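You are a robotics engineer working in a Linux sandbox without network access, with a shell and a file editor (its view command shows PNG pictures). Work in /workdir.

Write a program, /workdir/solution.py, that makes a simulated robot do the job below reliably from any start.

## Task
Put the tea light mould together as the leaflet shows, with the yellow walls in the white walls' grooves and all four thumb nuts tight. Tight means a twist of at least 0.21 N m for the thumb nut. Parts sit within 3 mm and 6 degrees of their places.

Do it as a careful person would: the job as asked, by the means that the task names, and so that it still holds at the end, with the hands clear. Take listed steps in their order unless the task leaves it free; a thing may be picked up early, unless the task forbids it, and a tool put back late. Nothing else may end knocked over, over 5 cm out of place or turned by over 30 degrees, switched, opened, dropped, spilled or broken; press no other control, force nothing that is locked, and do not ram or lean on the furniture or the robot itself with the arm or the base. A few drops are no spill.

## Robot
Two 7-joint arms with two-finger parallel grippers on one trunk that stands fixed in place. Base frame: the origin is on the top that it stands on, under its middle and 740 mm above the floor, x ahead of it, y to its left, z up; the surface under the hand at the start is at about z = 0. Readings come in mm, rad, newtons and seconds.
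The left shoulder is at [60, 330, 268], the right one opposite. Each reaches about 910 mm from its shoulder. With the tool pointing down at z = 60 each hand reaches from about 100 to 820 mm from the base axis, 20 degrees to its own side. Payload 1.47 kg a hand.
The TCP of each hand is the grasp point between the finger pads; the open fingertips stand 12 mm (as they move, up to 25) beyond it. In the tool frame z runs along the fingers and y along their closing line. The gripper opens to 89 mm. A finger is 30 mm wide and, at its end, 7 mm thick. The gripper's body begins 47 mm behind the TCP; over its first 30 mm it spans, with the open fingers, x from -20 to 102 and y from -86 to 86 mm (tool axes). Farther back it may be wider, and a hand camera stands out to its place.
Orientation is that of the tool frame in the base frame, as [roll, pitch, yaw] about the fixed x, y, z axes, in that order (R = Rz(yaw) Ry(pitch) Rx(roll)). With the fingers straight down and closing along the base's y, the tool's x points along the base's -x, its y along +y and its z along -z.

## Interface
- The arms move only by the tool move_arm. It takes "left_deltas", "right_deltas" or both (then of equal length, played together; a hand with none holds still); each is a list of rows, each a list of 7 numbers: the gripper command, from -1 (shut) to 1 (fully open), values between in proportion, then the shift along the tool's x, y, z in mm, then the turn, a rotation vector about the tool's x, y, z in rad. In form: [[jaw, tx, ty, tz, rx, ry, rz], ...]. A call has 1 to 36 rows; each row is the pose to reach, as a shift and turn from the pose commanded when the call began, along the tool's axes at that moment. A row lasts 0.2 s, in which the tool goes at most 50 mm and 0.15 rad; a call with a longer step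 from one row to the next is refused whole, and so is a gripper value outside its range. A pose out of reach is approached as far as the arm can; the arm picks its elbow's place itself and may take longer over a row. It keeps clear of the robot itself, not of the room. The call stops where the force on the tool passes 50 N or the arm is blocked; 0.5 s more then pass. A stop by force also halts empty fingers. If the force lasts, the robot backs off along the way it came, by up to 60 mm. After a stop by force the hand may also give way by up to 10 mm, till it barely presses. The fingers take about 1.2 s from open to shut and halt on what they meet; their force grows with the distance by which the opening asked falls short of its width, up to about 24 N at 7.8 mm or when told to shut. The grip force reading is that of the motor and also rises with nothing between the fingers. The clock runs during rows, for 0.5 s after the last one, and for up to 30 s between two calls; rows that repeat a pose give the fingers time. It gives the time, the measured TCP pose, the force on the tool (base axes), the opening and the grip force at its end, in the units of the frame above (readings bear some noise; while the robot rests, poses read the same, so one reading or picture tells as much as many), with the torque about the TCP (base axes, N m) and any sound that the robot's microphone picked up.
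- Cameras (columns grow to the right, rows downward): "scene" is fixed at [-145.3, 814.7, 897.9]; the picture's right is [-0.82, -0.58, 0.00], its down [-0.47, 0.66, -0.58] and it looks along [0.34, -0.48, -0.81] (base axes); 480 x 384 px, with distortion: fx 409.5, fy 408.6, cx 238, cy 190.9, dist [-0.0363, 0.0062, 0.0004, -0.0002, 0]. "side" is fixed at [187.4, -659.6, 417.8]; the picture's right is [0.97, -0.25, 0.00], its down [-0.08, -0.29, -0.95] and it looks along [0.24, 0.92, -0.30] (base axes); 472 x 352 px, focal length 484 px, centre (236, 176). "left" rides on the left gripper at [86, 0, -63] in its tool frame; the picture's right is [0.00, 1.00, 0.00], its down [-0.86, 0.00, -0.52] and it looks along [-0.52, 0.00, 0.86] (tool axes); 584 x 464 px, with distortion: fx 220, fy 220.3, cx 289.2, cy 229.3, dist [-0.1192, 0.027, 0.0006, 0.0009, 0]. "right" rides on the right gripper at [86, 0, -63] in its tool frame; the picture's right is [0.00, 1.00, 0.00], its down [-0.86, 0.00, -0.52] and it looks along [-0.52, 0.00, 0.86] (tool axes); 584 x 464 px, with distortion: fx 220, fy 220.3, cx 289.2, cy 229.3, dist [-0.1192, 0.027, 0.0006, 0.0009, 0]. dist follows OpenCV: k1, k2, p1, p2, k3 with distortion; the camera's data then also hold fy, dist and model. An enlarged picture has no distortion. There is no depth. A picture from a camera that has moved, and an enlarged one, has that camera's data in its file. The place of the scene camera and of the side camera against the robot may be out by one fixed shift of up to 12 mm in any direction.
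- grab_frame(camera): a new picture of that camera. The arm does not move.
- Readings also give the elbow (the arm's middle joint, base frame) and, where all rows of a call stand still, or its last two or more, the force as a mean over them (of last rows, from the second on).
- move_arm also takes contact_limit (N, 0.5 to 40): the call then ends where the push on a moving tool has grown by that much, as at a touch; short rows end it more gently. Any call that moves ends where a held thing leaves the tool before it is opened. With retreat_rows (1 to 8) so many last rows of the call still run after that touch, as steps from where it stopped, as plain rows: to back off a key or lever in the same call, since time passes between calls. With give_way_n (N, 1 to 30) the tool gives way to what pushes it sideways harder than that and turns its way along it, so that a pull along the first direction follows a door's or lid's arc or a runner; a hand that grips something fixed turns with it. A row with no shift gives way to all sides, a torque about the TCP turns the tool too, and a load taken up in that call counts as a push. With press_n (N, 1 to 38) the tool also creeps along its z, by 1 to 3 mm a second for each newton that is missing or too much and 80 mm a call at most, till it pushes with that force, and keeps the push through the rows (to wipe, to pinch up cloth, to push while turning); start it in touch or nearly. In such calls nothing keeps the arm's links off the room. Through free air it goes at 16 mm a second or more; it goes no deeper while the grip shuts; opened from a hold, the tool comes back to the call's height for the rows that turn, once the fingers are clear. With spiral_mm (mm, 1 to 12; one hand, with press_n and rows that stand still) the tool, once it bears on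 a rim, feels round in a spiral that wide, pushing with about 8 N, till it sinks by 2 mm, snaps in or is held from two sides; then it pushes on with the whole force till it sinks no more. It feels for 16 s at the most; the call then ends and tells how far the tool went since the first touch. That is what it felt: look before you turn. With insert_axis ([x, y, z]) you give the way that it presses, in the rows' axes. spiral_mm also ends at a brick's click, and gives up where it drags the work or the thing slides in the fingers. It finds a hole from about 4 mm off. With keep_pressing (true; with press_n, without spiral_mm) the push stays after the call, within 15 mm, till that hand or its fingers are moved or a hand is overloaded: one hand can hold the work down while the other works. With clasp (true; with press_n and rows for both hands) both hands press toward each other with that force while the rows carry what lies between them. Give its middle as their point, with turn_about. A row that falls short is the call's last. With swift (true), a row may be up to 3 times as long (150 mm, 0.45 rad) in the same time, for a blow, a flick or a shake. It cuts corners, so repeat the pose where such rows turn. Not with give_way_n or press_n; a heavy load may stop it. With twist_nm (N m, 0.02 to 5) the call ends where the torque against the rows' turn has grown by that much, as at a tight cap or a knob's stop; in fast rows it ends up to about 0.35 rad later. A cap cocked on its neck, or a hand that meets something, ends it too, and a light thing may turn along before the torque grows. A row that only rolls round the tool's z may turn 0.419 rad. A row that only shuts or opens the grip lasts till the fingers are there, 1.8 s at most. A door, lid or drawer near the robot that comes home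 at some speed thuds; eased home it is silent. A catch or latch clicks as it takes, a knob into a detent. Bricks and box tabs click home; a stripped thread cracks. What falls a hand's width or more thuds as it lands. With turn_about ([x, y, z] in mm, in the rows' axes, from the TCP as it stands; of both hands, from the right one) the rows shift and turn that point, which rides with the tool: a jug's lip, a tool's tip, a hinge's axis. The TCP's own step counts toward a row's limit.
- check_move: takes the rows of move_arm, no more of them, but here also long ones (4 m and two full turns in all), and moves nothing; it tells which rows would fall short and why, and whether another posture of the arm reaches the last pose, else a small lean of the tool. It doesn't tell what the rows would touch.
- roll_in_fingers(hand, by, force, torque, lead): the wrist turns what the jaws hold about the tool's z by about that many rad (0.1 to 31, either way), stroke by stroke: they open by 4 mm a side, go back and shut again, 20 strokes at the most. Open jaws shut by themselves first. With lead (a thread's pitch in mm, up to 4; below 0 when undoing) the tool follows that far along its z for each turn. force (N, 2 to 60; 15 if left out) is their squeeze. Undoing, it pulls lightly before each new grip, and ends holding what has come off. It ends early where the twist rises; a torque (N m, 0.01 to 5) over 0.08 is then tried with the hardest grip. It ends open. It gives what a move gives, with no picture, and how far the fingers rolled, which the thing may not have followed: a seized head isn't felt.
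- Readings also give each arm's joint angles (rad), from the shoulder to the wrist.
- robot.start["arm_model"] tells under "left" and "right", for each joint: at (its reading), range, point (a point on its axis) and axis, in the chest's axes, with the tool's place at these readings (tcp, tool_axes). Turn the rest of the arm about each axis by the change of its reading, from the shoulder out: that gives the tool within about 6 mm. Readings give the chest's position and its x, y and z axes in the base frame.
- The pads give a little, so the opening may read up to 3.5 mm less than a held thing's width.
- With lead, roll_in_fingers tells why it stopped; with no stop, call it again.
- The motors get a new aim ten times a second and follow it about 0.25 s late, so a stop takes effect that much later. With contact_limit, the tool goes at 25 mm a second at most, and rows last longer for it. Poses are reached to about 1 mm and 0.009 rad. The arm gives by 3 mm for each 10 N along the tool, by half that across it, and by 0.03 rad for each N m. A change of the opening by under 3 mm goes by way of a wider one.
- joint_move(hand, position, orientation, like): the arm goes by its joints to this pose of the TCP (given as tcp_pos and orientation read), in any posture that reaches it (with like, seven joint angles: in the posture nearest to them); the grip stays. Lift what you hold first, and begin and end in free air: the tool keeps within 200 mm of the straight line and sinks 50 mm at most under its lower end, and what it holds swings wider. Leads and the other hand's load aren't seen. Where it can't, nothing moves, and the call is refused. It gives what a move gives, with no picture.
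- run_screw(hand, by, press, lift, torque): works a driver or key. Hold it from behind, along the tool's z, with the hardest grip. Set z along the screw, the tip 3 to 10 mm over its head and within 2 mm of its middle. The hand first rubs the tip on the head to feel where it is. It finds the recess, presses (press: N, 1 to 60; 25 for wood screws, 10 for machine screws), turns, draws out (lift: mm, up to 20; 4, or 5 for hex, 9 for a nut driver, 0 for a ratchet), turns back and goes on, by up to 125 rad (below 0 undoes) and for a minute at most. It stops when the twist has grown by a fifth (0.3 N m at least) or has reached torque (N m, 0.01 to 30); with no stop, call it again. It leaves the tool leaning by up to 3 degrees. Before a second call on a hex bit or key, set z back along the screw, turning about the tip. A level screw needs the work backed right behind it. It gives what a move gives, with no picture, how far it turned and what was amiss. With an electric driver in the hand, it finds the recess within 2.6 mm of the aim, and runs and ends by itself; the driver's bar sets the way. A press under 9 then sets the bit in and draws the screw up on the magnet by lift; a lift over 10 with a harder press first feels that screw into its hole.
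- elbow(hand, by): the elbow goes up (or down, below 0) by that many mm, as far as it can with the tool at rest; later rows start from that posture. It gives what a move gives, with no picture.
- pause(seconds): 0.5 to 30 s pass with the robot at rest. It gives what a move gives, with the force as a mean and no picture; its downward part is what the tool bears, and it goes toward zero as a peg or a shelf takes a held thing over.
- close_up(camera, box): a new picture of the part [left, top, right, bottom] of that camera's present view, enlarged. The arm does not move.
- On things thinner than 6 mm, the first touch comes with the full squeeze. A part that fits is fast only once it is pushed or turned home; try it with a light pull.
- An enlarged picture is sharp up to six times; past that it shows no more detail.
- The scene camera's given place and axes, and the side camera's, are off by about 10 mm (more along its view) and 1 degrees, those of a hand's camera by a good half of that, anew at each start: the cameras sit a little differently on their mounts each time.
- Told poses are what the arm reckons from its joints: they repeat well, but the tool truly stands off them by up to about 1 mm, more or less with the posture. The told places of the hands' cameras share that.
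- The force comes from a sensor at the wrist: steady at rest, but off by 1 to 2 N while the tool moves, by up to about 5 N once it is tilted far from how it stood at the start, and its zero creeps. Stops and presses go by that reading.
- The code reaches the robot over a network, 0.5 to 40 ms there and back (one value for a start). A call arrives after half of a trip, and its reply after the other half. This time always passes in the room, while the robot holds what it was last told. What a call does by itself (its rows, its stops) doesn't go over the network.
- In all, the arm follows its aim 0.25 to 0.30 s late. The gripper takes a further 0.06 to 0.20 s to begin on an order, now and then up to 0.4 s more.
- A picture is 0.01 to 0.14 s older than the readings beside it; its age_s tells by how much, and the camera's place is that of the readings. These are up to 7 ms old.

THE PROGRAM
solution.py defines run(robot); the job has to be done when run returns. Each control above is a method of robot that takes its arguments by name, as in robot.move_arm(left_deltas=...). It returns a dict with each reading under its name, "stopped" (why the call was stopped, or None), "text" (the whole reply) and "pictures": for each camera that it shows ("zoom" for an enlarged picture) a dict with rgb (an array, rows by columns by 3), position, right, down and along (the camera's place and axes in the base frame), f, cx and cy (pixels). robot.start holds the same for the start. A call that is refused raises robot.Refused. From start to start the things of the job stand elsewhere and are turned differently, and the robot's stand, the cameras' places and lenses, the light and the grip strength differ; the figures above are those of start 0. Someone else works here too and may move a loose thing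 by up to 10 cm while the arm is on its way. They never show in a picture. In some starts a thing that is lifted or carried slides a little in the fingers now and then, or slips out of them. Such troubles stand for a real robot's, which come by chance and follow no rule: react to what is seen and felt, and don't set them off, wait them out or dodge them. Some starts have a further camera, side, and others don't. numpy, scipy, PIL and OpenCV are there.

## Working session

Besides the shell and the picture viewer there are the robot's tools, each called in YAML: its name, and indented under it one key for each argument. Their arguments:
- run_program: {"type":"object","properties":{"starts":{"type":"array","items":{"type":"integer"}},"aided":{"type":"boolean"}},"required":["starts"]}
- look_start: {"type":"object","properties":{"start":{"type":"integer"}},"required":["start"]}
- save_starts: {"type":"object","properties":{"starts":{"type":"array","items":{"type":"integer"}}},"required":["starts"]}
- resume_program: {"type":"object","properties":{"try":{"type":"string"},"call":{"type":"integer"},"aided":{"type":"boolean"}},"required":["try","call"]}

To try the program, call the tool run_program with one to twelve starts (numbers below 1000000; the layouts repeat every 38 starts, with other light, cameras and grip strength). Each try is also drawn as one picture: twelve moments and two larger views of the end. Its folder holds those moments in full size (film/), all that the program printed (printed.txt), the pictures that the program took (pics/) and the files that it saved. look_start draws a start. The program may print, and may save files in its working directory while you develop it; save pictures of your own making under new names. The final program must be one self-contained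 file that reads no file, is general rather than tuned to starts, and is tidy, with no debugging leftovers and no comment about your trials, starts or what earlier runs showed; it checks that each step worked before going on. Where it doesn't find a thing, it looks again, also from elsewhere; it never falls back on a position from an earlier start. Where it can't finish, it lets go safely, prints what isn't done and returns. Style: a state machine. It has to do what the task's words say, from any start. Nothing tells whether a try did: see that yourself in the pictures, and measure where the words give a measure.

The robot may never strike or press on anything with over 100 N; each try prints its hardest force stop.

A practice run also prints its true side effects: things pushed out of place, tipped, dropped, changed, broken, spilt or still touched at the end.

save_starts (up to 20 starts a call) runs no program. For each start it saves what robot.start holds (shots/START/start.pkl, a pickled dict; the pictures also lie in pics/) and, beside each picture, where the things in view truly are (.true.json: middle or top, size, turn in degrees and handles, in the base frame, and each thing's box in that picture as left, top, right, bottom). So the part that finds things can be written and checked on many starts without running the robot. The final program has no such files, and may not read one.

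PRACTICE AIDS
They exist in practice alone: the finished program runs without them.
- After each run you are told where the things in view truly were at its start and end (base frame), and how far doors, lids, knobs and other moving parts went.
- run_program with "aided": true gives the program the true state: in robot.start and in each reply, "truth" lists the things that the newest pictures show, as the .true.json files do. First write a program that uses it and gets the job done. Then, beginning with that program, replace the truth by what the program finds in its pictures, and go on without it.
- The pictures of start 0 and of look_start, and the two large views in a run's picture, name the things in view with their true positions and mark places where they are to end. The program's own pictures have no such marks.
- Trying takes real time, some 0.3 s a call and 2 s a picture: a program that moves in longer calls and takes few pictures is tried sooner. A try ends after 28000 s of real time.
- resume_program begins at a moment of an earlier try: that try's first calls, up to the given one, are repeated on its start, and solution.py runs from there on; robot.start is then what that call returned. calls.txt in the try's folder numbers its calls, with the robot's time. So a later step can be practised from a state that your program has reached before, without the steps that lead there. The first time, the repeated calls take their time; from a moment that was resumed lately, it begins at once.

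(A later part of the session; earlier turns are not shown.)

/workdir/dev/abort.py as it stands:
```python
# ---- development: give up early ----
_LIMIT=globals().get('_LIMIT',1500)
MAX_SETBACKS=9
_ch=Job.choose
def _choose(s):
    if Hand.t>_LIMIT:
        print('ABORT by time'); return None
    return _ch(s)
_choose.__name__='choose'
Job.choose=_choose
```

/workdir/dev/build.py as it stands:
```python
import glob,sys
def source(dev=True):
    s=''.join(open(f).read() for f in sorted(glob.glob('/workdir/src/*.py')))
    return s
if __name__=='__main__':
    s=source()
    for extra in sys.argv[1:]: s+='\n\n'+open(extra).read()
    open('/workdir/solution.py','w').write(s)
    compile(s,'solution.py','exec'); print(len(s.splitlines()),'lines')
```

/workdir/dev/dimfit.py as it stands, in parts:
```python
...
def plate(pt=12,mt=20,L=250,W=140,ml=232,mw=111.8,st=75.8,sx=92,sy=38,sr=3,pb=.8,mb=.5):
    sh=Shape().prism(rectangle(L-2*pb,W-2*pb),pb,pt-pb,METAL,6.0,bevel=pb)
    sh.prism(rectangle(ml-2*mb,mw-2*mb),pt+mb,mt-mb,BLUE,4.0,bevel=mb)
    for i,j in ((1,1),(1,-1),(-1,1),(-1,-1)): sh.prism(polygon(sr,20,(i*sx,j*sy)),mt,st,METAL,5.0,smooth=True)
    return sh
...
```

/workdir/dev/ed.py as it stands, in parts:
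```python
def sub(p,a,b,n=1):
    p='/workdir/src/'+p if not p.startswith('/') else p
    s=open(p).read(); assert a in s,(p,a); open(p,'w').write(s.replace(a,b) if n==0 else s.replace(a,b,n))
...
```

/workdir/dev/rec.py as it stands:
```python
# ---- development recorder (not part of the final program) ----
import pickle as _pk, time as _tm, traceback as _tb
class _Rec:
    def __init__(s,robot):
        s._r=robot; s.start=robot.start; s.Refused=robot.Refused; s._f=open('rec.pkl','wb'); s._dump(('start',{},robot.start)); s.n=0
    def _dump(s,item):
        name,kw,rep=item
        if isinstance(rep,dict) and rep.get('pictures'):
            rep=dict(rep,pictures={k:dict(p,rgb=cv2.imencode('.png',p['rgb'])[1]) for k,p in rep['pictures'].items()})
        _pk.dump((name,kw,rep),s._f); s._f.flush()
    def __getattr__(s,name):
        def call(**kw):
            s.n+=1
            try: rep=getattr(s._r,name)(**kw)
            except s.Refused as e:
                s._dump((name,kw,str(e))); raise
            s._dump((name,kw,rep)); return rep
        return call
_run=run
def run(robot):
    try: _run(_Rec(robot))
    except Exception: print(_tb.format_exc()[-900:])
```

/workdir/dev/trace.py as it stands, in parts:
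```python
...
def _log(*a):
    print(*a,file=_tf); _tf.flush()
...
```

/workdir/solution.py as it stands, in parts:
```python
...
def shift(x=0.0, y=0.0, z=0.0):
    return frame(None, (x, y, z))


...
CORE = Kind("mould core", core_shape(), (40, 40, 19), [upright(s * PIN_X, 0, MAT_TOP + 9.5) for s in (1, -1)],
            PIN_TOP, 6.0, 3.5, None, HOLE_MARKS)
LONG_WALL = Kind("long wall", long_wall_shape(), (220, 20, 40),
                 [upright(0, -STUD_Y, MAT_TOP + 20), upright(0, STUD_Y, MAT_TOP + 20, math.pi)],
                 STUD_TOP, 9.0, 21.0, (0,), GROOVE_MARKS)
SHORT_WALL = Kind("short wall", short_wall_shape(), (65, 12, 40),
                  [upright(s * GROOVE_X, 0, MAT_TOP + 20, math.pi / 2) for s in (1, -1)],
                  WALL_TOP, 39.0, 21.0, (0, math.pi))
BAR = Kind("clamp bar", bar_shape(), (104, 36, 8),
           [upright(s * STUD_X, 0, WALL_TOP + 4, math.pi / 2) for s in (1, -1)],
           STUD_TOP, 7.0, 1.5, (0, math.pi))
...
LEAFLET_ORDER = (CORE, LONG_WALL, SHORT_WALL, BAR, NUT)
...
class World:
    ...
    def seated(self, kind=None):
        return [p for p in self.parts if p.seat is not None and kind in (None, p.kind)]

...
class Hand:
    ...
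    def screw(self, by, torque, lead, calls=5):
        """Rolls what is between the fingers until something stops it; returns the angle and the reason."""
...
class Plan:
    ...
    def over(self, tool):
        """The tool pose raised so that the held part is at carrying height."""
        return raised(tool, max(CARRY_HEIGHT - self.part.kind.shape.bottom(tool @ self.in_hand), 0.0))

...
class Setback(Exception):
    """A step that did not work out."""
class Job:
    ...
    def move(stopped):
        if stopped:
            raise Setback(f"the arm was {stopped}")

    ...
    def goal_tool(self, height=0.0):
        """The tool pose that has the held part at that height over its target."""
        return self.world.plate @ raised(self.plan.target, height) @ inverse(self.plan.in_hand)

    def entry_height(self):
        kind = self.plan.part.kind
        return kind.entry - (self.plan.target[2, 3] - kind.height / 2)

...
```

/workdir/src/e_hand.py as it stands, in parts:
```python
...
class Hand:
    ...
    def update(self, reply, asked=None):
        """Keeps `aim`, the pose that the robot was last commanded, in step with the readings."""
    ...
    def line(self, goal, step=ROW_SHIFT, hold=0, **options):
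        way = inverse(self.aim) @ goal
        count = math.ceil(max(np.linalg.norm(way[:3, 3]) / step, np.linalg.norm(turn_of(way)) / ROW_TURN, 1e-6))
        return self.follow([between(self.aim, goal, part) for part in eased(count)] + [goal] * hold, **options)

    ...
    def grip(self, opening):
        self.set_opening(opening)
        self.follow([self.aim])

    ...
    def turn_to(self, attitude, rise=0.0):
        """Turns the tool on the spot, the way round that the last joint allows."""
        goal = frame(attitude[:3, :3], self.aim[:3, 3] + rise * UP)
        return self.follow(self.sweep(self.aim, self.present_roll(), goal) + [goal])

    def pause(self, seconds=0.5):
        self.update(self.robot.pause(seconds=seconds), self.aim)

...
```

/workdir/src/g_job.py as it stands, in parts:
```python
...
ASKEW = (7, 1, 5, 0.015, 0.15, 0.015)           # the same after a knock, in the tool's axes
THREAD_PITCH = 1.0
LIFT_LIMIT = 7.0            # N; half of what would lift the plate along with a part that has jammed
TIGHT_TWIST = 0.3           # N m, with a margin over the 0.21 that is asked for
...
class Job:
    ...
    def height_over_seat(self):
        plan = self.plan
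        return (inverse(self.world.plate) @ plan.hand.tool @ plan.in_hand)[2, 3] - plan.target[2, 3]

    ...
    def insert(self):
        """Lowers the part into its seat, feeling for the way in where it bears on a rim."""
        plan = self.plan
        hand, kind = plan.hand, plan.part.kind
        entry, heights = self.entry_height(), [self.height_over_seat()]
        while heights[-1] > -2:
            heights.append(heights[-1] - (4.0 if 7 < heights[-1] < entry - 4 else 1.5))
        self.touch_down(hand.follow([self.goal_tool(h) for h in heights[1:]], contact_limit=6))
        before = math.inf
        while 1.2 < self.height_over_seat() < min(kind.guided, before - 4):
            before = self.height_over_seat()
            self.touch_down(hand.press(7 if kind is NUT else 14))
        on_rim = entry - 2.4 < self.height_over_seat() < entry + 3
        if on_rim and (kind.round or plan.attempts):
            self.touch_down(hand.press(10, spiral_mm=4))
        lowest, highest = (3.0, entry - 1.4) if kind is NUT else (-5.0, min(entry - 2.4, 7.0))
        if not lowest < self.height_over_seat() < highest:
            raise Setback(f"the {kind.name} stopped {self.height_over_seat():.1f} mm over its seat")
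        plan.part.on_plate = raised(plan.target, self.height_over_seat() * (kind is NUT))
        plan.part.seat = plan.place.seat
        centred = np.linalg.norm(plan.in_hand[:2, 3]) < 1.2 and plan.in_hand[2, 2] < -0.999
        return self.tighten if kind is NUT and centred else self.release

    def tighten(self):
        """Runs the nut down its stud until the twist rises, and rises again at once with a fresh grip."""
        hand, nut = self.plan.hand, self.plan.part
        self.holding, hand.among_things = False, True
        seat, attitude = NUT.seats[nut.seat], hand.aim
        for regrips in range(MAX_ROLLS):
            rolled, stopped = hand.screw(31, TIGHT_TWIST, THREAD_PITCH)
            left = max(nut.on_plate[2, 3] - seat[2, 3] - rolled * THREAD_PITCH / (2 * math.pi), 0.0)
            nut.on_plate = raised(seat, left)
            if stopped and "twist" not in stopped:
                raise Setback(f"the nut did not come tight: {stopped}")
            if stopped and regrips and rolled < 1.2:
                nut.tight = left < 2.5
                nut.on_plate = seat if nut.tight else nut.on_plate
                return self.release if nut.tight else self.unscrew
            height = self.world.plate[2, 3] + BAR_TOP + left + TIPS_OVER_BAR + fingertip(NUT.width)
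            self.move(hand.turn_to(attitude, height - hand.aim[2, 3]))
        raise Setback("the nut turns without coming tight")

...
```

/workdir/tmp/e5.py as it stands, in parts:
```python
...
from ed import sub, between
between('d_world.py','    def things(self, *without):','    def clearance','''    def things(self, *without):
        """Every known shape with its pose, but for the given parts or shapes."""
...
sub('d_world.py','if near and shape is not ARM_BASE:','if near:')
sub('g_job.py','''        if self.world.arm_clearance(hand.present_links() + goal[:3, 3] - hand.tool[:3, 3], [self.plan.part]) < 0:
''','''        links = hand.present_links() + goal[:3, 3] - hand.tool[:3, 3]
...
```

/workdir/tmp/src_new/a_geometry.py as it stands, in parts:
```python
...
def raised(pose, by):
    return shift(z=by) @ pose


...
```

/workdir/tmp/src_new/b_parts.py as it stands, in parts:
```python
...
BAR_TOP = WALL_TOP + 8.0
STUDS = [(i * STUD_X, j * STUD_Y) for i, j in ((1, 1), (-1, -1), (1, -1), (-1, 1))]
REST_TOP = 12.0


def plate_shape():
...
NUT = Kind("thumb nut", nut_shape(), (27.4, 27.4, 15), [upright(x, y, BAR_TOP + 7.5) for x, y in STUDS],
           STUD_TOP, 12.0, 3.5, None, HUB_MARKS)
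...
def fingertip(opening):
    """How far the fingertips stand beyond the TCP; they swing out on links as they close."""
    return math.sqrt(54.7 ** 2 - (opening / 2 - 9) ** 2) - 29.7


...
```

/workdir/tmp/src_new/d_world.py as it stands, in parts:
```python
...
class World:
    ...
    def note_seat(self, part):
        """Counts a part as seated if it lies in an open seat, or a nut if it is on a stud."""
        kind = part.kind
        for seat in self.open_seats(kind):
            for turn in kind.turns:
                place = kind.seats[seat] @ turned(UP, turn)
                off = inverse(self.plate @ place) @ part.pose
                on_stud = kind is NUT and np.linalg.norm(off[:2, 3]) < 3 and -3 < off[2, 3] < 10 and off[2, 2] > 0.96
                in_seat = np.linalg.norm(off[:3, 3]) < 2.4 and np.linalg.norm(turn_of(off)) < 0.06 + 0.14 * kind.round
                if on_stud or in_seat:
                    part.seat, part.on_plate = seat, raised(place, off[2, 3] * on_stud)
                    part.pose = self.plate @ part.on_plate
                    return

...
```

```bash
cd /workdir; python3 - <<'E'
import sys; sys.path.insert(0,'dev')
from ed import *
sub('g_job.py','''        plan.part.on_plate = raised(plan.target, self.height_over_seat() * (kind is NUT))
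        plan.part.seat = plan.place.seat
''','''        plan.part.seat, plan.part.on_plate = plan.place.seat, raised(plan.target, THREAD_LENGTH * (kind is NUT))
''')
sub('g_job.py','nut.tight = left < 2.5','nut.tight = left < 1.2')
sub('g_job.py','THREAD_PITCH = 1.0\n','')
sub('b_parts.py','REST_TOP = 12.0\n','REST_TOP = 12.0\nTHREAD_PITCH, THREAD_LENGTH = 1.0, 6.0      # how far a nut goes in one turn, and in all\n')
sub('d_world.py','''part.seat, part.on_plate = seat, raised(place, off[2, 3] * on_stud)''','''part.seat, part.on_plate = seat, raised(place, np.clip(off[2, 3] - 1, 0, THREAD_LENGTH) * on_stud)''')
E
python3 dev/mkresume.py 035:129 368
cat > dev/_probe.py <<'E'
def _patch(s):
    hand,nut=s.plan.hand,s.plan.part
    hand.update(s.robot.start); print('start',hand.tool[:3,3],'plate z',s.world.plate[2,3])
    nut.on_plate=raised(NUT.seats[nut.seat],6-22.2/6.283)
    hand.grip(31); top=hand.aim
    print(hand.line(raised(hand.aim,-6),step=0.3,contact_limit=3),hand.tool[:3,3],hand.force,hand.opening)
    hand.pause(); print(hand.tool[:3,3],hand.force)
    hand.grip(41)
    hand.turn_to(s.plan.place.tool,s.world.plate[2,3]+BAR_TOP+2.5+5.5+fingertip(27.4)-hand.aim[2,3])
_sc=Hand.screw
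def _screw(s,*a):
    z=s.tool[2,3]; r=_sc(s,*a); print('roll',round(z,1),'->',s.tool[:3,3].round(1),r); return r
Hand.screw=_screw
_vf=Job.verify
def verify(s):
    print(_vf(s).__name__,s.plan.part.tight); return None
Job.verify=verify
E
python3 dev/build.py dev/rec.py dev/_state.py dev/_probe.py; cat tmp/reg_new.txt | wc -l
```

```text
resume at call 368 state tighten 221850
2538 lines
30
```

resume_program:
  try: "runs/035_start129"
  call: 371

```text
start 129: the program ran to its end; ended at 965 s after 11 calls; force stops 0; side effects: none; picture: runs/036_start129/film.png
truly, at the start (base frame, mm): mould plate middle [323.0, 39.0, 39.0], turned -93.0 degrees; mould core middle [125.0, 136.0, 10.0], turned 93.0 degrees; long mould wall middle [351.0, 239.0, 20.0], turned 180.0 degrees; short mould wall middle [529.0, 391.0, 20.0], turned 174.0 degrees; clamp bar middle [314.0, -208.0, 16.0], turned -60.0 degrees; mould core middle [117.0, -9.0, 10.0], turned -92.0 degrees; long mould wall middle [352.0, 360.0, 20.0], turned -128.0 degrees; short mould wall middle [451.0, 164.0, 20.0], turned 20.0 degrees; clamp bar middle [351.0, -272.0, 16.0], turned -60.0 degrees; thumb nut middle [369.0, -354.0, 8.0], turned -66.0 degrees; thumb nut middle [129.0, -138.0, 8.0], turned 173.0 degrees; thumb nut middle [446.0, -110.0, 8.0], turned -2.0 degrees; thumb nut middle [209.0, -244.0, 8.0], turned -14.0 degrees; mould leaflet middle [605.0, 105.0, 133.0], turned -84.0 degrees; clamp bar rest middle [332.0, -240.0, 6.0], turned -60.0 degrees; resin clock face middle [336.0, -450.0, 46.0], turned -65.0 degrees
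truly, at the end (base frame, mm): mould plate middle [317.0, 38.0, 39.0], turned -96.0 degrees; mould core middle [320.0, 72.0, 30.0], turned 118.0 degrees; long mould wall middle [354.0, 33.0, 40.0], turned 84.0 degrees; short mould wall middle [308.0, -39.0, 40.0], turned 84.0 degrees; clamp bar middle [307.0, -55.0, 64.0], turned -96.0 degrees; mould core middle [313.0, 4.0, 30.0], turned -143.0 degrees; long mould wall middle [278.0, 41.0, 40.0], turned -96.0 degrees; short mould wall middle [324.0, 113.0, 40.0], turned 84.0 degrees; clamp bar middle [327.0, 128.0, 64.0], turned -96.0 degrees; thumb nut middle [369.0, -354.0, 8.0], turned -66.0 degrees; thumb nut middle [269.0, -50.0, 75.0], turned 160.0 degrees; thumb nut middle [345.0, -58.0, 75.0], turned -20.0 degrees; thumb nut middle [288.0, 133.0, 75.0], turned -17.0 degrees; mould leaflet middle [605.0, 105.0, 133.0], turned -84.0 degrees; resin clock face middle [336.0, -450.0, 46.0], turned -65.0 degrees; clamp bar rest middle [332.0, -240.0, 6.0], turned -60.0 degrees
start [288.5 131.9  94.7] plate z -0.09783184817803933
stopped in row 9 (left hand): the force on the tool changed by as much as was asked; the commanded pose now lies on the row's line, as far along as the tool got [288.5 131.8  94.5] [-0.1  0.6  1. ] 30.8
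[288.5 131.9  94.5] [ 0.2 -0.2  0. ]
roll 101.2 -> [288.1 132.1  95. ] (14.242, 'the twist at the wrist rose to the torque asked for')
roll 98.8 -> [287.1 132.4  98.6] (0.017, 'the twist at the wrist rose to the torque asked for')
choose True
```

```bash
cd /workdir; cat tmp/e1 tmp/e2; pgrep -f t_reg; wc -l tmp/reg_*; cat > tmp/cmp.py <<'E'
import re,numpy as np
def load(f):
    d={}
    for l in open(f):
        r,s,n,rest=l.split(' ',3); d[r,s,n]=rest.rsplit(' ',1)[0].strip()
    return d
a,b=load('tmp/reg_old.txt'),load('tmp/reg_new.txt')
num=lambda t:np.array([float(x) for x in re.findall(r'-?\d+\.\d*',t)])
same=0
for k in a:
    if k in b:
        x,y=num(a[k]),num(b[k])
        if len(x)==len(y) and (len(x)==0 or np.abs(np.abs(x)-np.abs(y)).reshape(-1,6).max(0).__lt__([3,3,3,.3,.3,.3]).all()): same+=1
        else: print(k,'\n  old',a[k],'\n  new',b[k])
print(same,'same')
E
python3 tmp/cmp.py
```

```text
   78 tmp/reg_new.txt
   78 tmp/reg_old.txt
  156 total
('032', '56', '252') 
  old ['clamp bar'] ['clamp barNone [ 196. -260.   19.] [0. 0. 1.]'] 
  new ['clamp bar'] ['clamp barNone [ 196. -261.   16.] [0. 0. 1.]']
('035', '43', '315') 
  old ['clamp bar'] ['clamp barNone [296. 198.  17.] [-0. -0.  1.]'] 
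  new ['clamp bar'] ['clamp barNone [299. 337.  64.] [0. 0. 1.]']
('035', '77', '106') 
  old ['long wall'] [] 
  new ['long wall'] ['long wallNone [289. 372.  10.] [-0. -1.  0.]']
75 same
```

```bash
cd /workdir; cat > dev/loose.py <<'E'
# ---- development: nuts are only set on ----
def tighten(s):
    s.holding=False; s.plan.hand.among_things=True
    s.plan.hand.screw(3,0.3,1.0)
    if globals().get('_UNSCREW',0) and not getattr(s,'_undone',0):
        s._undone=1; return s.unscrew
    s.plan.part.tight=True; s.plan.part.on_plate=raised(s.plan.part.on_plate,-0.5)
    return s.release
Job.tighten=tighten
E
cat > dev/drop2.py <<'E'
# ---- development: the program lets parts fall over the mould by itself, to practise the recovery ----
_rng=np.random.default_rng(int(abs(_t2.time()*1000)+__import__('os').getpid())%2**31)
_UNSCREW=_rng.random()<0.4
_todo=[BAR]+[[LONG_WALL,SHORT_WALL,NUT,CORE,BAR][i] for i in _rng.choice(5,1,p=[.35,.25,.2,.1,.1])]
_skip={k:int(_rng.integers(0,2)) for k in LEAFLET_ORDER}
_al=Job.align
def _align(s):
    kind=s.plan.part.kind; h=s.plan.hand
    if kind not in _todo or len(s.world.seated(kind))<_skip[kind]: return _al(s)
    _todo.remove(kind)
    s.move(h.line(s.plan.over(s.goal_tool())))
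    s.move(h.line(shift(*_rng.normal(size=2)*9)@s.goal_tool(s.entry_height()+_rng.uniform(6,28)),step=20))
    h.grip(s.plan.width+14); h.grip(0)
    _log(f'INJECTED drop of {kind.name} at {h.tool[:3,3].round()}')
    raise Setback('the held thing left the tool (practice)')
_align.__name__='align'
Job.align=_align
_sc=Hand.screw
def _screw(s,*a):
    z=s.tool[2,3]; r=_sc(s,*a); _log('roll',a,round(z,1),'->',s.tool[:3,3].round(1),s.opening,r); return r
Hand.screw=_screw
E
python3 dev/build.py dev/rec.py dev/loose.py dev/trace.py dev/abort.py dev/drop2.py; sed -i 's/^_LIMIT=.*/_LIMIT=1300/' solution.py
```

```text
2597 lines
```

run_program:
  starts: [80,81,83,84,85,86,87,89,90,92,93,94]

```text
start 80: the program ran to its end; ended at 807 s after 574 calls; force stops 0; side effects: none; picture: runs/037_start80/film.png
truly, at the start (base frame, mm): mould plate middle [331.0, 273.0, 39.0], turned -90.0 degrees; mould core middle [174.0, 320.0, 10.0], turned -21.0 degrees; long mould wall middle [335.0, 433.0, 20.0], turned 177.0 degrees; short mould wall middle [255.0, 603.0, 20.0], turned 48.0 degrees; clamp bar middle [213.0, 23.0, 16.0], turned -71.0 degrees; mould core middle [436.0, 94.0, 10.0], turned 52.0 degrees; long mould wall middle [159.0, 543.0, 20.0], turned -4.0 degrees; short mould wall middle [443.0, 348.0, 20.0], turned 152.0 degrees; clamp bar middle [236.0, -47.0, 16.0], turned -71.0 degrees; thumb nut middle [321.0, 101.0, 8.0], turned 43.0 degrees; thumb nut middle [475.0, 10.0, 8.0], turned -33.0 degrees; thumb nut middle [241.0, 92.0, 8.0], turned -33.0 degrees; thumb nut middle [197.0, 174.0, 8.0], turned 104.0 degrees; clamp bar rest middle [224.0, -12.0, 6.0], turned -71.0 degrees; mould leaflet middle [621.0, 277.0, 133.0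], turned -90.0 degrees
truly, at the end (base frame, mm): mould plate middle [331.0, 273.0, 39.0], turned -90.0 degrees; mould core middle [332.0, 307.0, 30.0], turned -21.0 degrees; long mould wall middle [369.0, 273.0, 40.0], turned 90.0 degrees; short mould wall middle [255.0, 603.0, 20.0], turned 48.0 degrees; clamp bar middle [213.0, 23.0, 16.0], turned -71.0 degrees; mould core middle [331.0, 239.0, 30.0], turned 67.0 degrees; long mould wall middle [247.0, 271.0, 18.0], turned -90.0 degrees; short mould wall middle [443.0, 348.0, 20.0], turned 152.0 degrees; clamp bar middle [236.0, -47.0, 16.0], turned -71.0 degrees; thumb nut middle [321.0, 101.0, 8.0], turned 43.0 degrees; thumb nut middle [475.0, 10.0, 8.0], turned -33.0 degrees; thumb nut middle [241.0, 92.0, 8.0], turned -33.0 degrees; thumb nut middle [380.0, 520.0, 8.0], turned 163.0 degrees; stud holder middle [346.0, -683.0, 6.0], turned -90.0 degrees; clock movement middle [270.0, -805.0, 27.0], turned -90.0 degrees
Setback in align: the held thing left the tool (practice)
Not done: 1 x long wall not in place; 2 x short wall not in place; 2 x clamp bar not in place; 4 x thumb nut not in place

start 81: the program ran to its end; ended at 520 s after 436 calls; force stops 0; side effects: none; picture: runs/037_start81/film.png
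truly, at the start (base frame, mm): mould plate middle [330.0, 274.0, 39.0], turned -75.0 degrees; mould core middle [125.0, 11.0, 10.0], turned -117.0 degrees; long mould wall middle [351.0, 474.0, 20.0], turned -19.0 degrees; short mould wall middle [546.0, 598.0, 20.0], turned 38.0 degrees; clamp bar middle [271.0, 38.0, 16.0], turned -52.0 degrees; mould core middle [435.0, -99.0, 10.0], turned 127.0 degrees; long mould wall middle [474.0, 282.0, 20.0], turned -82.0 degrees; short mould wall middle [103.0, 474.0, 20.0], turned -118.0 degrees; clamp bar middle [316.0, -20.0, 16.0], turned -52.0 degrees; thumb nut middle [413.0, 84.0, 8.0], turned -178.0 degrees; thumb nut middle [489.0, -1.0, 8.0], turned 134.0 degrees; thumb nut middle [484.0, 108.0, 8.0], turned 80.0 degrees; thumb nut middle [118.0, 211.0, 8.0], turned -174.0 degrees; clamp bar rest middle [294.0, 9.0, 6.0], turned -52.0 degrees; mould leaflet middle [629.0, 280.0, 133.0], turned -90.0 degrees; resin clock face middle [336.0, -250.0, 46.0], turned -65.0 degrees
truly, at the end (base frame, mm): mould plate middle [330.0, 274.0, 39.0], turned -75.0 degrees; mould core middle [321.0, 307.0, 30.0], turned -57.0 degrees; long mould wall middle [293.0, 263.0, 40.0], turned -75.0 degrees; short mould wall middle [310.0, 348.0, 40.0], turned -74.0 degrees; clamp bar middle [353.0, 185.0, 64.0], turned -75.0 degrees; mould core middle [338.0, 241.0, 30.0], turned -173.0 degrees; long mould wall middle [367.0, 284.0, 40.0], turned 105.0 degrees; short mould wall middle [349.0, 200.0, 40.0], turned 106.0 degrees; clamp bar middle [294.0, 415.0, 4.0], turned 104.0 degrees; thumb nut middle [413.0, 84.0, 8.0], turned -178.0 degrees; thumb nut middle [489.0, -1.0, 8.0], turned 134.0 degrees; thumb nut middle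 [484.0, 108.0, 8.0], turned 80.0 degrees; thumb nut middle [118.0, 211.0, 8.0], turned -174.0 degrees; stud holder middle [346.0, -683.0, 6.0], turned -90.0 degrees; clock movement middle [270.0, -805.0, 27.0], turned -90.0 degrees
Setback in align: the held thing left the tool (practice)
Setback in align: the held thing left the tool (practice)
Not done: 1 x clamp bar not in place; 4 x thumb nut not in place

start 83: the program ran to its end; ended at 755 s after 568 calls; force stops 0; side effects: none; picture: runs/037_start83/film.png
truly, at the start (base frame, mm): mould plate middle [336.0, 30.0, 39.0], turned -87.0 degrees; mould core middle [214.0, -95.0, 10.0], turned 63.0 degrees; long mould wall middle [380.0, 251.0, 20.0], turned 174.0 degrees; short mould wall middle [207.0, 48.0, 20.0], turned 107.0 degrees; clamp bar middle [284.0, -220.0, 16.0], turned -95.0 degrees; mould core middle [455.0, 15.0, 10.0], turned 66.0 degrees; long mould wall middle [343.0, 374.0, 20.0], turned -1.0 degrees; short mould wall middle [178.0, 236.0, 20.0], turned -101.0 degrees; clamp bar middle [278.0, -294.0, 16.0], turned -95.0 degrees; thumb nut middle [464.0, -288.0, 8.0], turned -166.0 degrees; thumb nut middle [474.0, 115.0, 8.0], turned -67.0 degrees; thumb nut middle [128.0, -151.0, 8.0], turned 143.0 degrees; thumb nut middle [471.0, -75.0, 8.0], turned 170.0 degrees; mould leaflet middle [627.0, 74.0, 133.0], turned -89.0 degrees; clamp bar rest middle [281.0, -257.0, 6.0], turned -95.0 degrees; resin clock face middle [336.0, -450.0, 46.0], turned -65.0 degrees
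truly, at the end (base frame, mm): mould plate middle [334.0, 30.0, 39.0], turned -86.0 degrees; mould core middle [331.0, 64.0, 30.0], turned 82.0 degrees; long mould wall middle [296.0, 27.0, 40.0], turned -86.0 degrees; short mould wall middle [329.0, 106.0, 40.0], turned 94.0 degrees; clamp bar middle [340.0, -62.0, 64.0], turned -86.0 degrees; mould core middle [336.0, -4.0, 30.0], turned 54.0 degrees; long mould wall middle [372.0, 32.0, 40.0], turned 94.0 degrees; short mould wall middle [339.0, -46.0, 40.0], turned -86.0 degrees; clamp bar middle [328.0, 122.0, 64.0], turned -86.0 degrees; thumb nut middle [302.0, -64.0, 81.0], turned 74.0 degrees; thumb nut middle [365.0, 125.0, 81.0], turned 123.0 degrees; thumb nut middle [290.0, 119.0, 81.0], turned 0.0 degrees; thumb nut middle [378.0, -59.0, 81.0], turned -19.0 degrees; resin clock face middle [336.0, -450.0, 46.0], turned -65.0 degrees
Setback in insert: the long wall stopped 56.6 mm over its seat
Setback in align: the held thing left the tool (practice)
Setback in align: the held thing left the tool (practice)
The mould is put together and all four nuts are tight.

start 84: the program ran to its end; ended at 737 s after 534 calls; force stops 0; side effects: none; picture: runs/037_start84/film.png
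truly, at the start (base frame, mm): mould plate middle [331.0, 165.0, 39.0], turned -90.0 degrees; mould core middle [174.0, 263.0, 10.0], turned -70.0 degrees; long mould wall middle [278.0, 337.0, 20.0], turned -178.0 degrees; short mould wall middle [480.0, 225.0, 20.0], turned -179.0 degrees; clamp bar middle [316.0, -33.0, 16.0], turned -113.0 degrees; mould core middle [158.0, 110.0, 10.0], turned 84.0 degrees; long mould wall middle [246.0, 475.0, 20.0], turned 3.0 degrees; short mould wall middle [258.0, 413.0, 20.0], turned -138.0 degrees; clamp bar middle [287.0, -101.0, 16.0], turned -113.0 degrees; thumb nut middle [439.0, 101.0, 8.0], turned -18.0 degrees; thumb nut middle [123.0, -16.0, 8.0], turned 129.0 degrees; thumb nut middle [399.0, -199.0, 8.0], turned -59.0 degrees; thumb nut middle [431.0, -51.0, 8.0], turned -71.0 degrees; mould leaflet middle [615.0, 202.0, 133.0], turned -87.0 degrees; clamp bar rest middle [302.0, -67.0, 6.0], turned -113.0 degrees
truly, at the end (base frame, mm): mould plate middle [330.0, 165.0, 39.0], turned -90.0 degrees; mould core middle [329.0, 131.0, 30.0], turned -41.0 degrees; long mould wall middle [368.0, 165.0, 40.0], turned 90.0 degrees; short mould wall middle [329.0, 241.0, 40.0], turned -90.0 degrees; clamp bar middle [330.0, 257.0, 64.0], turned -90.0 degrees; mould core middle [330.0, 199.0, 30.0], turned 129.0 degrees; long mould wall middle [291.0, 165.0, 40.0], turned -90.0 degrees; short mould wall middle [329.0, 89.0, 40.0], turned -90.0 degrees; clamp bar middle [330.0, 73.0, 64.0], turned -90.0 degrees; thumb nut middle [368.0, 73.0, 81.0], turned 161.0 degrees; thumb nut middle [292.0, 257.0, 81.0], turned -60.0 degrees; thumb nut middle [292.0, 73.0, 81.0], turned 119.0 degrees; thumb nut middle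 [368.0, 257.0, 81.0], turned -76.0 degrees; stud holder middle [346.0, -783.0, 6.0], turned -90.0 degrees
Setback in align: the held thing left the tool (practice)
Setback in grasp: the thumb nut is no longer between the fingers
Setback in align: the held thing left the tool (practice)
The mould is put together and all four nuts are tight.

start 85: the program ran to its end; ended at 768 s after 551 calls; force stops 0; side effects: none; picture: runs/037_start85/film.png
truly, at the start (base frame, mm): mould plate middle [290.0, 80.0, 39.0], turned 1.0 degrees; mould core middle [201.0, -60.0, 10.0], turned -61.0 degrees; long mould wall middle [276.0, 192.0, 20.0], turned 178.0 degrees; short mould wall middle [521.0, 291.0, 20.0], turned -56.0 degrees; clamp bar middle [147.0, -168.0, 16.0], turned -99.0 degrees; mould core middle [298.0, -155.0, 10.0], turned -68.0 degrees; long mould wall middle [273.0, 265.0, 20.0], turned -14.0 degrees; short mould wall middle [427.0, 349.0, 20.0], turned 63.0 degrees; clamp bar middle [136.0, -241.0, 16.0], turned -99.0 degrees; thumb nut middle [309.0, -265.0, 8.0], turned 92.0 degrees; thumb nut middle [414.0, -243.0, 8.0], turned -165.0 degrees; thumb nut middle [377.0, -137.0, 8.0], turned 6.0 degrees; thumb nut middle [393.0, -306.0, 8.0], turned 25.0 degrees; mould leaflet middle [555.0, 34.0, 133.0], turned -90.0 degrees; clamp bar rest middle [141.0, -205.0, 6.0], turned -99.0 degrees
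truly, at the end (base frame, mm): mould plate middle [290.0, 80.0, 39.0], turned 1.0 degrees; mould core middle [256.0, 80.0, 30.0], turned -60.0 degrees; long mould wall middle [290.0, 118.0, 40.0], turned -179.0 degrees; short mould wall middle [367.0, 81.0, 40.0], turned -179.0 degrees; clamp bar middle [198.0, 77.0, 64.0], turned -179.0 degrees; mould core middle [324.0, 81.0, 30.0], turned -37.0 degrees; long mould wall middle [291.0, 42.0, 40.0], turned 1.0 degrees; short mould wall middle [214.0, 78.0, 40.0], turned 1.0 degrees; clamp bar middle [437.0, 92.0, 4.0], turned 0.0 degrees; thumb nut middle [309.0, -265.0, 8.0], turned 92.0 degrees; thumb nut middle [414.0, -243.0, 8.0], turned -165.0 degrees; thumb nut middle [377.0, -137.0, 8.0], turned 6.0 degrees; thumb nut middle [393.0, -306.0, 8.0], turned 25.0 degrees; resin clock face middle [286.0, -500.0, 46.0], turned -65.0 degrees
Setback in align: the held thing left the tool (practice)
Not done: 1 x clamp bar not in place; 4 x thumb nut not in place

start 86: the program ran to its end; ended at 772 s after 515 calls; force stops 0; side effects: none; picture: runs/037_start86/film.png
truly, at the start (base frame, mm): mould plate middle [315.0, 89.0, 39.0], turned -90.0 degrees; mould core middle [179.0, 34.0, 10.0], turned -121.0 degrees; long mould wall middle [478.0, 318.0, 20.0], turned 100.0 degrees; short mould wall middle [184.0, 248.0, 20.0], turned 137.0 degrees; clamp bar middle [263.0, -214.0, 16.0], turned -110.0 degrees; mould core middle [417.0, -126.0, 10.0], turned -67.0 degrees; long mould wall middle [215.0, 432.0, 20.0], turned -5.0 degrees; short mould wall middle [319.0, 311.0, 20.0], turned -16.0 degrees; clamp bar middle [237.0, -284.0, 16.0], turned -110.0 degrees; thumb nut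 middle [373.0, -231.0, 8.0], turned -33.0 degrees; thumb nut middle [446.0, -254.0, 8.0], turned 171.0 degrees; thumb nut middle [439.0, -10.0, 8.0], turned 76.0 degrees; thumb nut middle [240.0, -114.0, 8.0], turned 42.0 degrees; mould leaflet middle [629.0, 78.0, 133.0], turned -89.0 degrees; clamp bar rest middle [250.0, -249.0, 6.0], turned -110.0 degrees
truly, at the end (base frame, mm): mould plate middle [314.0, 89.0, 39.0], turned -90.0 degrees; mould core middle [315.0, 55.0, 30.0], turned -106.0 degrees; long mould wall middle [353.0, 88.0, 40.0], turned 90.0 degrees; short mould wall middle [314.0, 12.0, 40.0], turned 90.0 degrees; clamp bar middle [314.0, -4.0, 64.0], turned -90.0 degrees; mould core middle [314.0, 122.0, 30.0], turned -67.0 degrees; long mould wall middle [276.0, 88.0, 40.0], turned -90.0 degrees; short mould wall middle [314.0, 164.0, 40.0], turned -89.0 degrees; clamp bar middle [315.0, 181.0, 64.0], turned -90.0 degrees; thumb nut middle [352.0, 181.0, 81.0], turned -162.0 degrees; thumb nut middle [276.0, 181.0, 81.0], turned 61.0 degrees; thumb nut middle [353.0, -3.0, 81.0], turned -105.0 degrees; thumb nut middle [277.0, -3.0, 81.0], turned 122.0 degrees; resin clock face middle [336.0, -450.0, 46.0], turned -65.0 degrees; clock face block middle [336.0, -450.0, 20.0], turned -90.0 degrees
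Setback in align: the held thing left the tool (practice)
Setback in grasp: the thumb nut is no longer between the fingers
Setback in align: the held thing left the tool (practice)
The mould is put together and all four nuts are tight.

start 87: the program ran to its end; ended at 711 s after 534 calls; force stops 0; side effects: none; picture: runs/037_start87/film.png
truly, at the start (base frame, mm): mould plate middle [372.0, 80.0, 39.0], turned -90.0 degrees; mould core middle [445.0, -154.0, 10.0], turned -32.0 degrees; long mould wall middle [408.0, 413.0, 20.0], turned 180.0 degrees; short mould wall middle [224.0, 172.0, 20.0], turned -87.0 degrees; clamp bar middle [259.0, -209.0, 16.0], turned -101.0 degrees; mould core middle [171.0, -2.0, 10.0], turned -75.0 degrees; long mould wall middle [272.0, 326.0, 20.0], turned 1.0 degrees; short mould wall middle [433.0, 359.0, 20.0], turned 61.0 degrees; clamp bar middle [244.0, -282.0, 16.0], turned -101.0 degrees; thumb nut middle [454.0, -88.0, 8.0], turned 144.0 degrees; thumb nut middle [96.0, -14.0, 8.0], turned 92.0 degrees; thumb nut middle [384.0, -178.0, 8.0], turned 1.0 degrees; thumb nut middle [286.0, -80.0, 8.0], turned -177.0 degrees; mould leaflet middle [619.0, 70.0, 133.0], turned -87.0 degrees; clamp bar rest middle [252.0, -245.0, 6.0], turned -101.0 degrees
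truly, at the end (base frame, mm): mould plate middle [372.0, 80.0, 39.0], turned -91.0 degrees; mould core middle [372.0, 114.0, 30.0], turned 24.0 degrees; long mould wall middle [411.0, 79.0, 40.0], turned 90.0 degrees; short mould wall middle [371.0, 3.0, 40.0], turned -91.0 degrees; clamp bar middle [370.0, -11.0, 64.0], turned -91.0 degrees; mould core middle [371.0, 46.0, 30.0], turned -61.0 degrees; long mould wall middle [333.0, 80.0, 40.0], turned -91.0 degrees; short mould wall middle [372.0, 156.0, 40.0], turned 89.0 degrees; clamp bar middle [373.0, 172.0, 64.0], turned 89.0 degrees; thumb nut middle [409.0, -12.0, 81.0], turned -23.0 degrees; thumb nut middle [411.0, 172.0, 81.0], turned -62.0 degrees; thumb nut middle [333.0, -12.0, 81.0], turned -152.0 degrees; thumb nut middle [335.0, 172.0, 81.0], turned 54.0 degrees; resin clock face middle [336.0, -450.0, 46.0], turned -65.0 degrees
Setback in align: the held thing left the tool (practice)
Setback in align: the held thing left the tool (practice)
Setback in align: the plate is not where it was
The mould is put together and all four nuts are tight.

start 89: the program ran to its end; ended at 700 s after 615 calls; force stops 0; side effects: none; picture: runs/037_start89/film.png
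truly, at the start (base frame, mm): mould plate middle [337.0, 119.0, 39.0], turned -87.0 degrees; mould core middle [266.0, -72.0, 10.0], turned -64.0 degrees; long mould wall middle [186.0, 293.0, 20.0], turned -95.0 degrees; short mould wall middle [268.0, 313.0, 20.0], turned -58.0 degrees; clamp bar middle [314.0, -193.0, 16.0], turned -58.0 degrees; mould core middle [188.0, -35.0, 10.0], turned -19.0 degrees; long mould wall middle [470.0, 227.0, 20.0], turned -90.0 degrees; short mould wall middle [372.0, 409.0, 20.0], turned -113.0 degrees; clamp bar middle [353.0, -256.0, 16.0], turned -58.0 degrees; thumb nut middle [411.0, -58.0, 8.0], turned 35.0 degrees; thumb nut middle [136.0, -169.0, 8.0], turned 133.0 degrees; thumb nut middle [332.0, -52.0, 8.0], turned -119.0 degrees; thumb nut middle [184.0, 96.0, 8.0], turned -3.0 degrees; mould leaflet middle [627.0, 41.0, 133.0], turned -89.0 degrees; clamp bar rest middle [333.0, -224.0, 6.0], turned -58.0 degrees
truly, at the end (base frame, mm): mould plate middle [336.0, 119.0, 39.0], turned -87.0 degrees; mould core middle [338.0, 85.0, 30.0], turned -45.0 degrees; long mould wall middle [375.0, 121.0, 40.0], turned 93.0 degrees; short mould wall middle [341.0, 43.0, 40.0], turned -86.0 degrees; clamp bar middle [331.0, 210.0, 64.0], turned -87.0 degrees; mould core middle [335.0, 153.0, 30.0], turned 0.0 degrees; long mould wall middle [298.0, 116.0, 40.0], turned -87.0 degrees; short mould wall middle [331.0, 195.0, 40.0], turned -86.0 degrees; clamp bar middle [342.0, 27.0, 64.0], turned -87.0 degrees; thumb nut middle [379.0, 29.0, 81.0], turned -136.0 degrees; thumb nut middle [369.0, 213.0, 81.0], turned -43.0 degrees; thumb nut middle [304.0, 25.0, 81.0], turned 65.0 degrees; thumb nut middle [293.0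, 209.0, 81.0], turned -133.0 degrees; resin clock face middle [336.0, -450.0, 46.0], turned -65.0 degrees
Setback in align: the held thing left the tool (practice)
Setback in align: the short wall has slid too far in the fingers
Setback in grasp: the short wall is no longer between the fingers
Setback in align: the held thing left the tool (practice)
The mould is put together and all four nuts are tight.

start 90: the program ran to its end; ended at 682 s after 488 calls; force stops 0; side effects: none; picture: runs/037_start90/film.png
truly, at the start (base frame, mm): mould plate middle [353.0, 120.0, 39.0], turned 174.0 degrees; mould core middle [174.0, 34.0, 10.0], turned -22.0 degrees; long mould wall middle [325.0, 247.0, 20.0], turned -179.0 degrees; short mould wall middle [230.0, 370.0, 20.0], turned -65.0 degrees; clamp bar middle [281.0, -231.0, 16.0], turned -98.0 degrees; mould core middle [451.0, -224.0, 10.0], turned -166.0 degrees; long mould wall middle [277.0, 298.0, 20.0], turned -1.0 degrees; short mould wall middle [319.0, 410.0, 20.0], turned 173.0 degrees; clamp bar middle [271.0, -304.0, 16.0], turned -98.0 degrees; thumb nut middle [443.0, -92.0, 8.0], turned -32.0 degrees; thumb nut middle [159.0, -43.0, 8.0], turned -164.0 degrees; thumb nut middle [549.0, -339.0, 8.0], turned 8.0 degrees; thumb nut middle [167.0, -99.0, 8.0], turned 56.0 degrees; mould leaflet middle [630.0, 65.0, 133.0], turned -90.0 degrees; clamp bar rest middle [276.0, -268.0, 6.0], turned -98.0 degrees
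truly, at the end (base frame, mm): mould plate middle [351.0, 120.0, 39.0], turned 174.0 degrees; mould core middle [318.0, 123.0, 30.0], turned 17.0 degrees; long mould wall middle [356.0, 158.0, 40.0], turned 174.0 degrees; short mould wall middle [428.0, 112.0, 40.0], turned 174.0 degrees; clamp bar middle [261.0, 129.0, 64.0], turned -6.0 degrees; mould core middle [385.0, 116.0, 30.0], turned -156.0 degrees; long mould wall middle [348.0, 82.0, 40.0], turned -6.0 degrees; short mould wall middle [276.0, 129.0, 40.0], turned -6.0 degrees; clamp bar middle [443.0, 111.0, 64.0], turned -6.0 degrees; thumb nut middle [439.0, 73.0, 81.0], turned 169.0 degrees; thumb nut middle [447.0, 148.0, 81.0], turned 84.0 degrees; thumb nut middle [264.0, 167.0, 81.0], turned -94.0 degrees; thumb nut middle [256.0, 92.0, 81.0], turned -108.0 degrees; resin clock face middle [336.0, -450.0, 46.0], turned -65.0 degrees
Setback in align: the held thing left the tool (practice)
Setback in align: the held thing left the tool (practice)
Setback in align: the plate is not where it was
The mould is put together and all four nuts are tight.

start 92: the program ran to its end; ended at 720 s after 518 calls; force stops 0; side effects: none; picture: runs/037_start92/film.png
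truly, at the start (base frame, mm): mould plate middle [287.0, 30.0, 39.0], turned -94.0 degrees; mould core middle [356.0, -156.0, 10.0], turned -120.0 degrees; long mould wall middle [288.0, 213.0, 20.0], turned -167.0 degrees; short mould wall middle [129.0, 19.0, 20.0], turned 22.0 degrees; clamp bar middle [274.0, -254.0, 16.0], turned -87.0 degrees; mould core middle [81.0, -59.0, 10.0], turned -124.0 degrees; long mould wall middle [337.0, 364.0, 20.0], turned -1.0 degrees; short mould wall middle [238.0, 301.0, 20.0], turned -133.0 degrees; clamp bar middle [278.0, -328.0, 16.0], turned -87.0 degrees; thumb nut middle [204.0, -182.0, 8.0], turned 154.0 degrees; thumb nut middle [368.0, -307.0, 8.0], turned -85.0 degrees; thumb nut middle [11.0, -182.0, 8.0], turned 156.0 degrees; thumb nut middle [405.0, 60.0, 8.0], turned 66.0 degrees; mould leaflet middle [557.0, -1.0, 133.0], turned -95.0 degrees; clamp bar rest middle [276.0, -291.0, 6.0], turned -87.0 degrees
truly, at the end (base frame, mm): mould plate middle [286.0, 30.0, 39.0], turned -94.0 degrees; mould core middle [284.0, -3.0, 30.0], turned -124.0 degrees; long mould wall middle [325.0, 28.0, 40.0], turned 86.0 degrees; short mould wall middle [281.0, -46.0, 40.0], turned 86.0 degrees; clamp bar middle [281.0, -62.0, 64.0], turned 86.0 degrees; mould core middle [289.0, 65.0, 30.0], turned -143.0 degrees; long mould wall middle [248.0, 33.0, 40.0], turned -94.0 degrees; short mould wall middle [291.0, 106.0, 40.0], turned -94.0 degrees; clamp bar middle [293.0, 123.0, 64.0], turned -94.0 degrees; thumb nut middle [243.0, -59.0, 81.0], turned -5.0 degrees; thumb nut middle [319.0, -64.0, 81.0], turned 146.0 degrees; thumb nut middle [254.0, 125.0, 81.0], turned 161.0 degrees; thumb nut middle [330.0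, 120.0, 81.0], turned -93.0 degrees; resin clock face middle [286.0, -500.0, 46.0], turned -65.0 degrees
Setback in align: the held thing left the tool (practice)
Setback in align: the held thing left the tool (practice)
The mould is put together and all four nuts are tight.

start 93: the program ran to its end; ended at 607 s after 463 calls; force stops 0; side effects: none; picture: runs/037_start93/film.png
truly, at the start (base frame, mm): mould plate middle [264.0, 110.0, 39.0], turned -94.0 degrees; mould core middle [420.0, 9.0, 10.0], turned -107.0 degrees; long mould wall middle [84.0, 160.0, 20.0], turned 49.0 degrees; short mould wall middle [260.0, 300.0, 20.0], turned -10.0 degrees; clamp bar middle [270.0, -67.0, 16.0], turned -74.0 degrees; mould core middle [395.0, -64.0, 10.0], turned 79.0 degrees; long mould wall middle [302.0, 464.0, 20.0], turned 8.0 degrees; short mould wall middle [408.0, 261.0, 20.0], turned 59.0 degrees; clamp bar middle [290.0, -138.0, 16.0], turned -74.0 degrees; thumb nut middle [396.0, 133.0, 8.0], turned 2.0 degrees; thumb nut middle [82.0, -43.0, 8.0], turned 1.0 degrees; thumb nut middle [260.0, -224.0, 8.0], turned 65.0 degrees; thumb nut middle [398.0, -239.0, 8.0], turned 60.0 degrees; mould leaflet middle [582.0, 119.0, 133.0], turned -90.0 degrees; clamp bar rest middle [280.0, -103.0, 6.0], turned -74.0 degrees
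truly, at the end (base frame, mm): mould plate middle [264.0, 110.0, 39.0], turned -94.0 degrees; mould core middle [262.0, 76.0, 30.0], turned -109.0 degrees; long mould wall middle [302.0, 107.0, 40.0], turned 86.0 degrees; short mould wall middle [258.0, 34.0, 40.0], turned -94.0 degrees; clamp bar middle [266.0, 29.0, 74.0], turned -94.0 degrees; mould core middle [267.0, 144.0, 30.0], turned 75.0 degrees; long mould wall middle [226.0, 113.0, 40.0], turned -94.0 degrees; short mould wall middle [270.0, 186.0, 40.0], turned 86.0 degrees; clamp bar middle [272.0, 202.0, 64.0], turned -94.0 degrees; thumb nut middle [396.0, 133.0, 8.0], turned 2.0 degrees; thumb nut middle [82.0, -43.0, 8.0], turned 1.0 degrees; thumb nut middle [260.0, -224.0, 8.0], turned 65.0 degrees; thumb nut middle [398.0, -239.0, 8.0], turned 60.0 degrees; clamp bar rest middle [280.0, -103.0, 6.0], turned -74.0 degrees; mould leaflet middle [582.0, 119.0, 133.0], turned -90.0 degrees; resin clock face middle [286.0, -400.0, 46.0], turned -65.0 degrees
Setback in align: the mould core is not seen as it should be in the fingers
Setback in recover: the arm was stopped in row 1 (left hand): the held thing left the tool; the commanded pose is now the measured one
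Setback in align: the held thing left the tool (practice)
Setback in align: the held thing left the tool (practice)
Traceback (most recent call last):
  File "solution.py", line 2498, in run
    try: _run(_Rec(robot))
         ~~~~^^^^^^^^^^^^^
  File "solution.py", line 2475, in run
    Job(robot).run()
    ~~~~~~~~~~~~~~^^
  File "solution.py", line 1968, in run
    state = state()
  File "solution.py", line 2528, in g
    nxt=f(s); res=nxt and nxt.__name__; return nxt
  File "solution.py", line 2244, in approach
    world.phantoms += [(part.kind, part.pose)] * (world.hidden_share(part, view.camera[:3, 3]) < 0.3)
                      ~~~~~~~~~~~~~~~~~~~~~~~~~^~~~~~~~~~~~~~~~~~~~~~~~~~~~~~~~~~~~~~~~~~~~~~~~~~~~~~
TypeError: can't multiply sequence by non-int of type 'numpy.bool'

start 94: the program ran to its end; ended at 936 s after 636 calls; force stops 0; side effects: none; picture: runs/037_start94/film.png
truly, at the start (base frame, mm): mould plate middle [331.0, 65.0, 39.0], turned -90.0 degrees; mould core middle [211.0, 5.0, 10.0], turned -128.0 degrees; long mould wall middle [324.0, 224.0, 20.0], turned -178.0 degrees; short mould wall middle [355.0, 379.0, 20.0], turned 116.0 degrees; clamp bar middle [230.0, -195.0, 16.0], turned -117.0 degrees; mould core middle [407.0, -178.0, 10.0], turned -28.0 degrees; long mould wall middle [380.0, 300.0, 20.0], turned 10.0 degrees; short mould wall middle [216.0, 350.0, 20.0], turned 110.0 degrees; clamp bar middle [197.0, -261.0, 16.0], turned -117.0 degrees; thumb nut middle [315.0, -101.0, 8.0], turned -85.0 degrees; thumb nut middle [432.0, -96.0, 8.0], turned 7.0 degrees; thumb nut middle [419.0, -337.0, 8.0], turned -55.0 degrees; thumb nut middle [457.0, -1.0, 8.0], turned -85.0 degrees; mould leaflet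 middle [630.0, 65.0, 133.0], turned -90.0 degrees
truly, at the end (base frame, mm): mould plate middle [331.0, 65.0, 39.0], turned -90.0 degrees; mould core middle [331.0, 99.0, 30.0], turned -87.0 degrees; long mould wall middle [370.0, 66.0, 40.0], turned 90.0 degrees; short mould wall middle [330.0, 141.0, 40.0], turned 90.0 degrees; clamp bar middle [315.0, -84.0, 4.0], turned -86.0 degrees; mould core middle [330.0, 31.0, 30.0], turned -28.0 degrees; long mould wall middle [292.0, 64.0, 40.0], turned -90.0 degrees; short mould wall middle [330.0, -11.0, 40.0], turned -89.0 degrees; clamp bar middle [331.0, 157.0, 64.0], turned 91.0 degrees; thumb nut middle [377.0, -200.0, 8.0], turned 127.0 degrees; thumb nut middle [432.0, -96.0, 8.0], turned 7.0 degrees; thumb nut middle [419.0, -337.0, 8.0], turned -55.0 degrees; thumb nut middle [457.0, -1.0, 8.0], turned -85.0 degrees; resin clock face middle [336.0, -450.0, 46.0], turned -65.0 degrees; clock face block middle [336.0, -450.0, 20.0], turned -90.0 degrees
Setback in grasp: the mould core is no longer between the fingers
Setback in insert: the short wall stopped 40.3 mm over its seat
Setback in carry: the arm was stopped in row 6 (left hand): the held thing left the tool; the commanded pose is now the measured one
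Setback in align: the held thing left the tool (practice)
Not done: 1 x clamp bar not in place; 4 x thumb nut not in place
```

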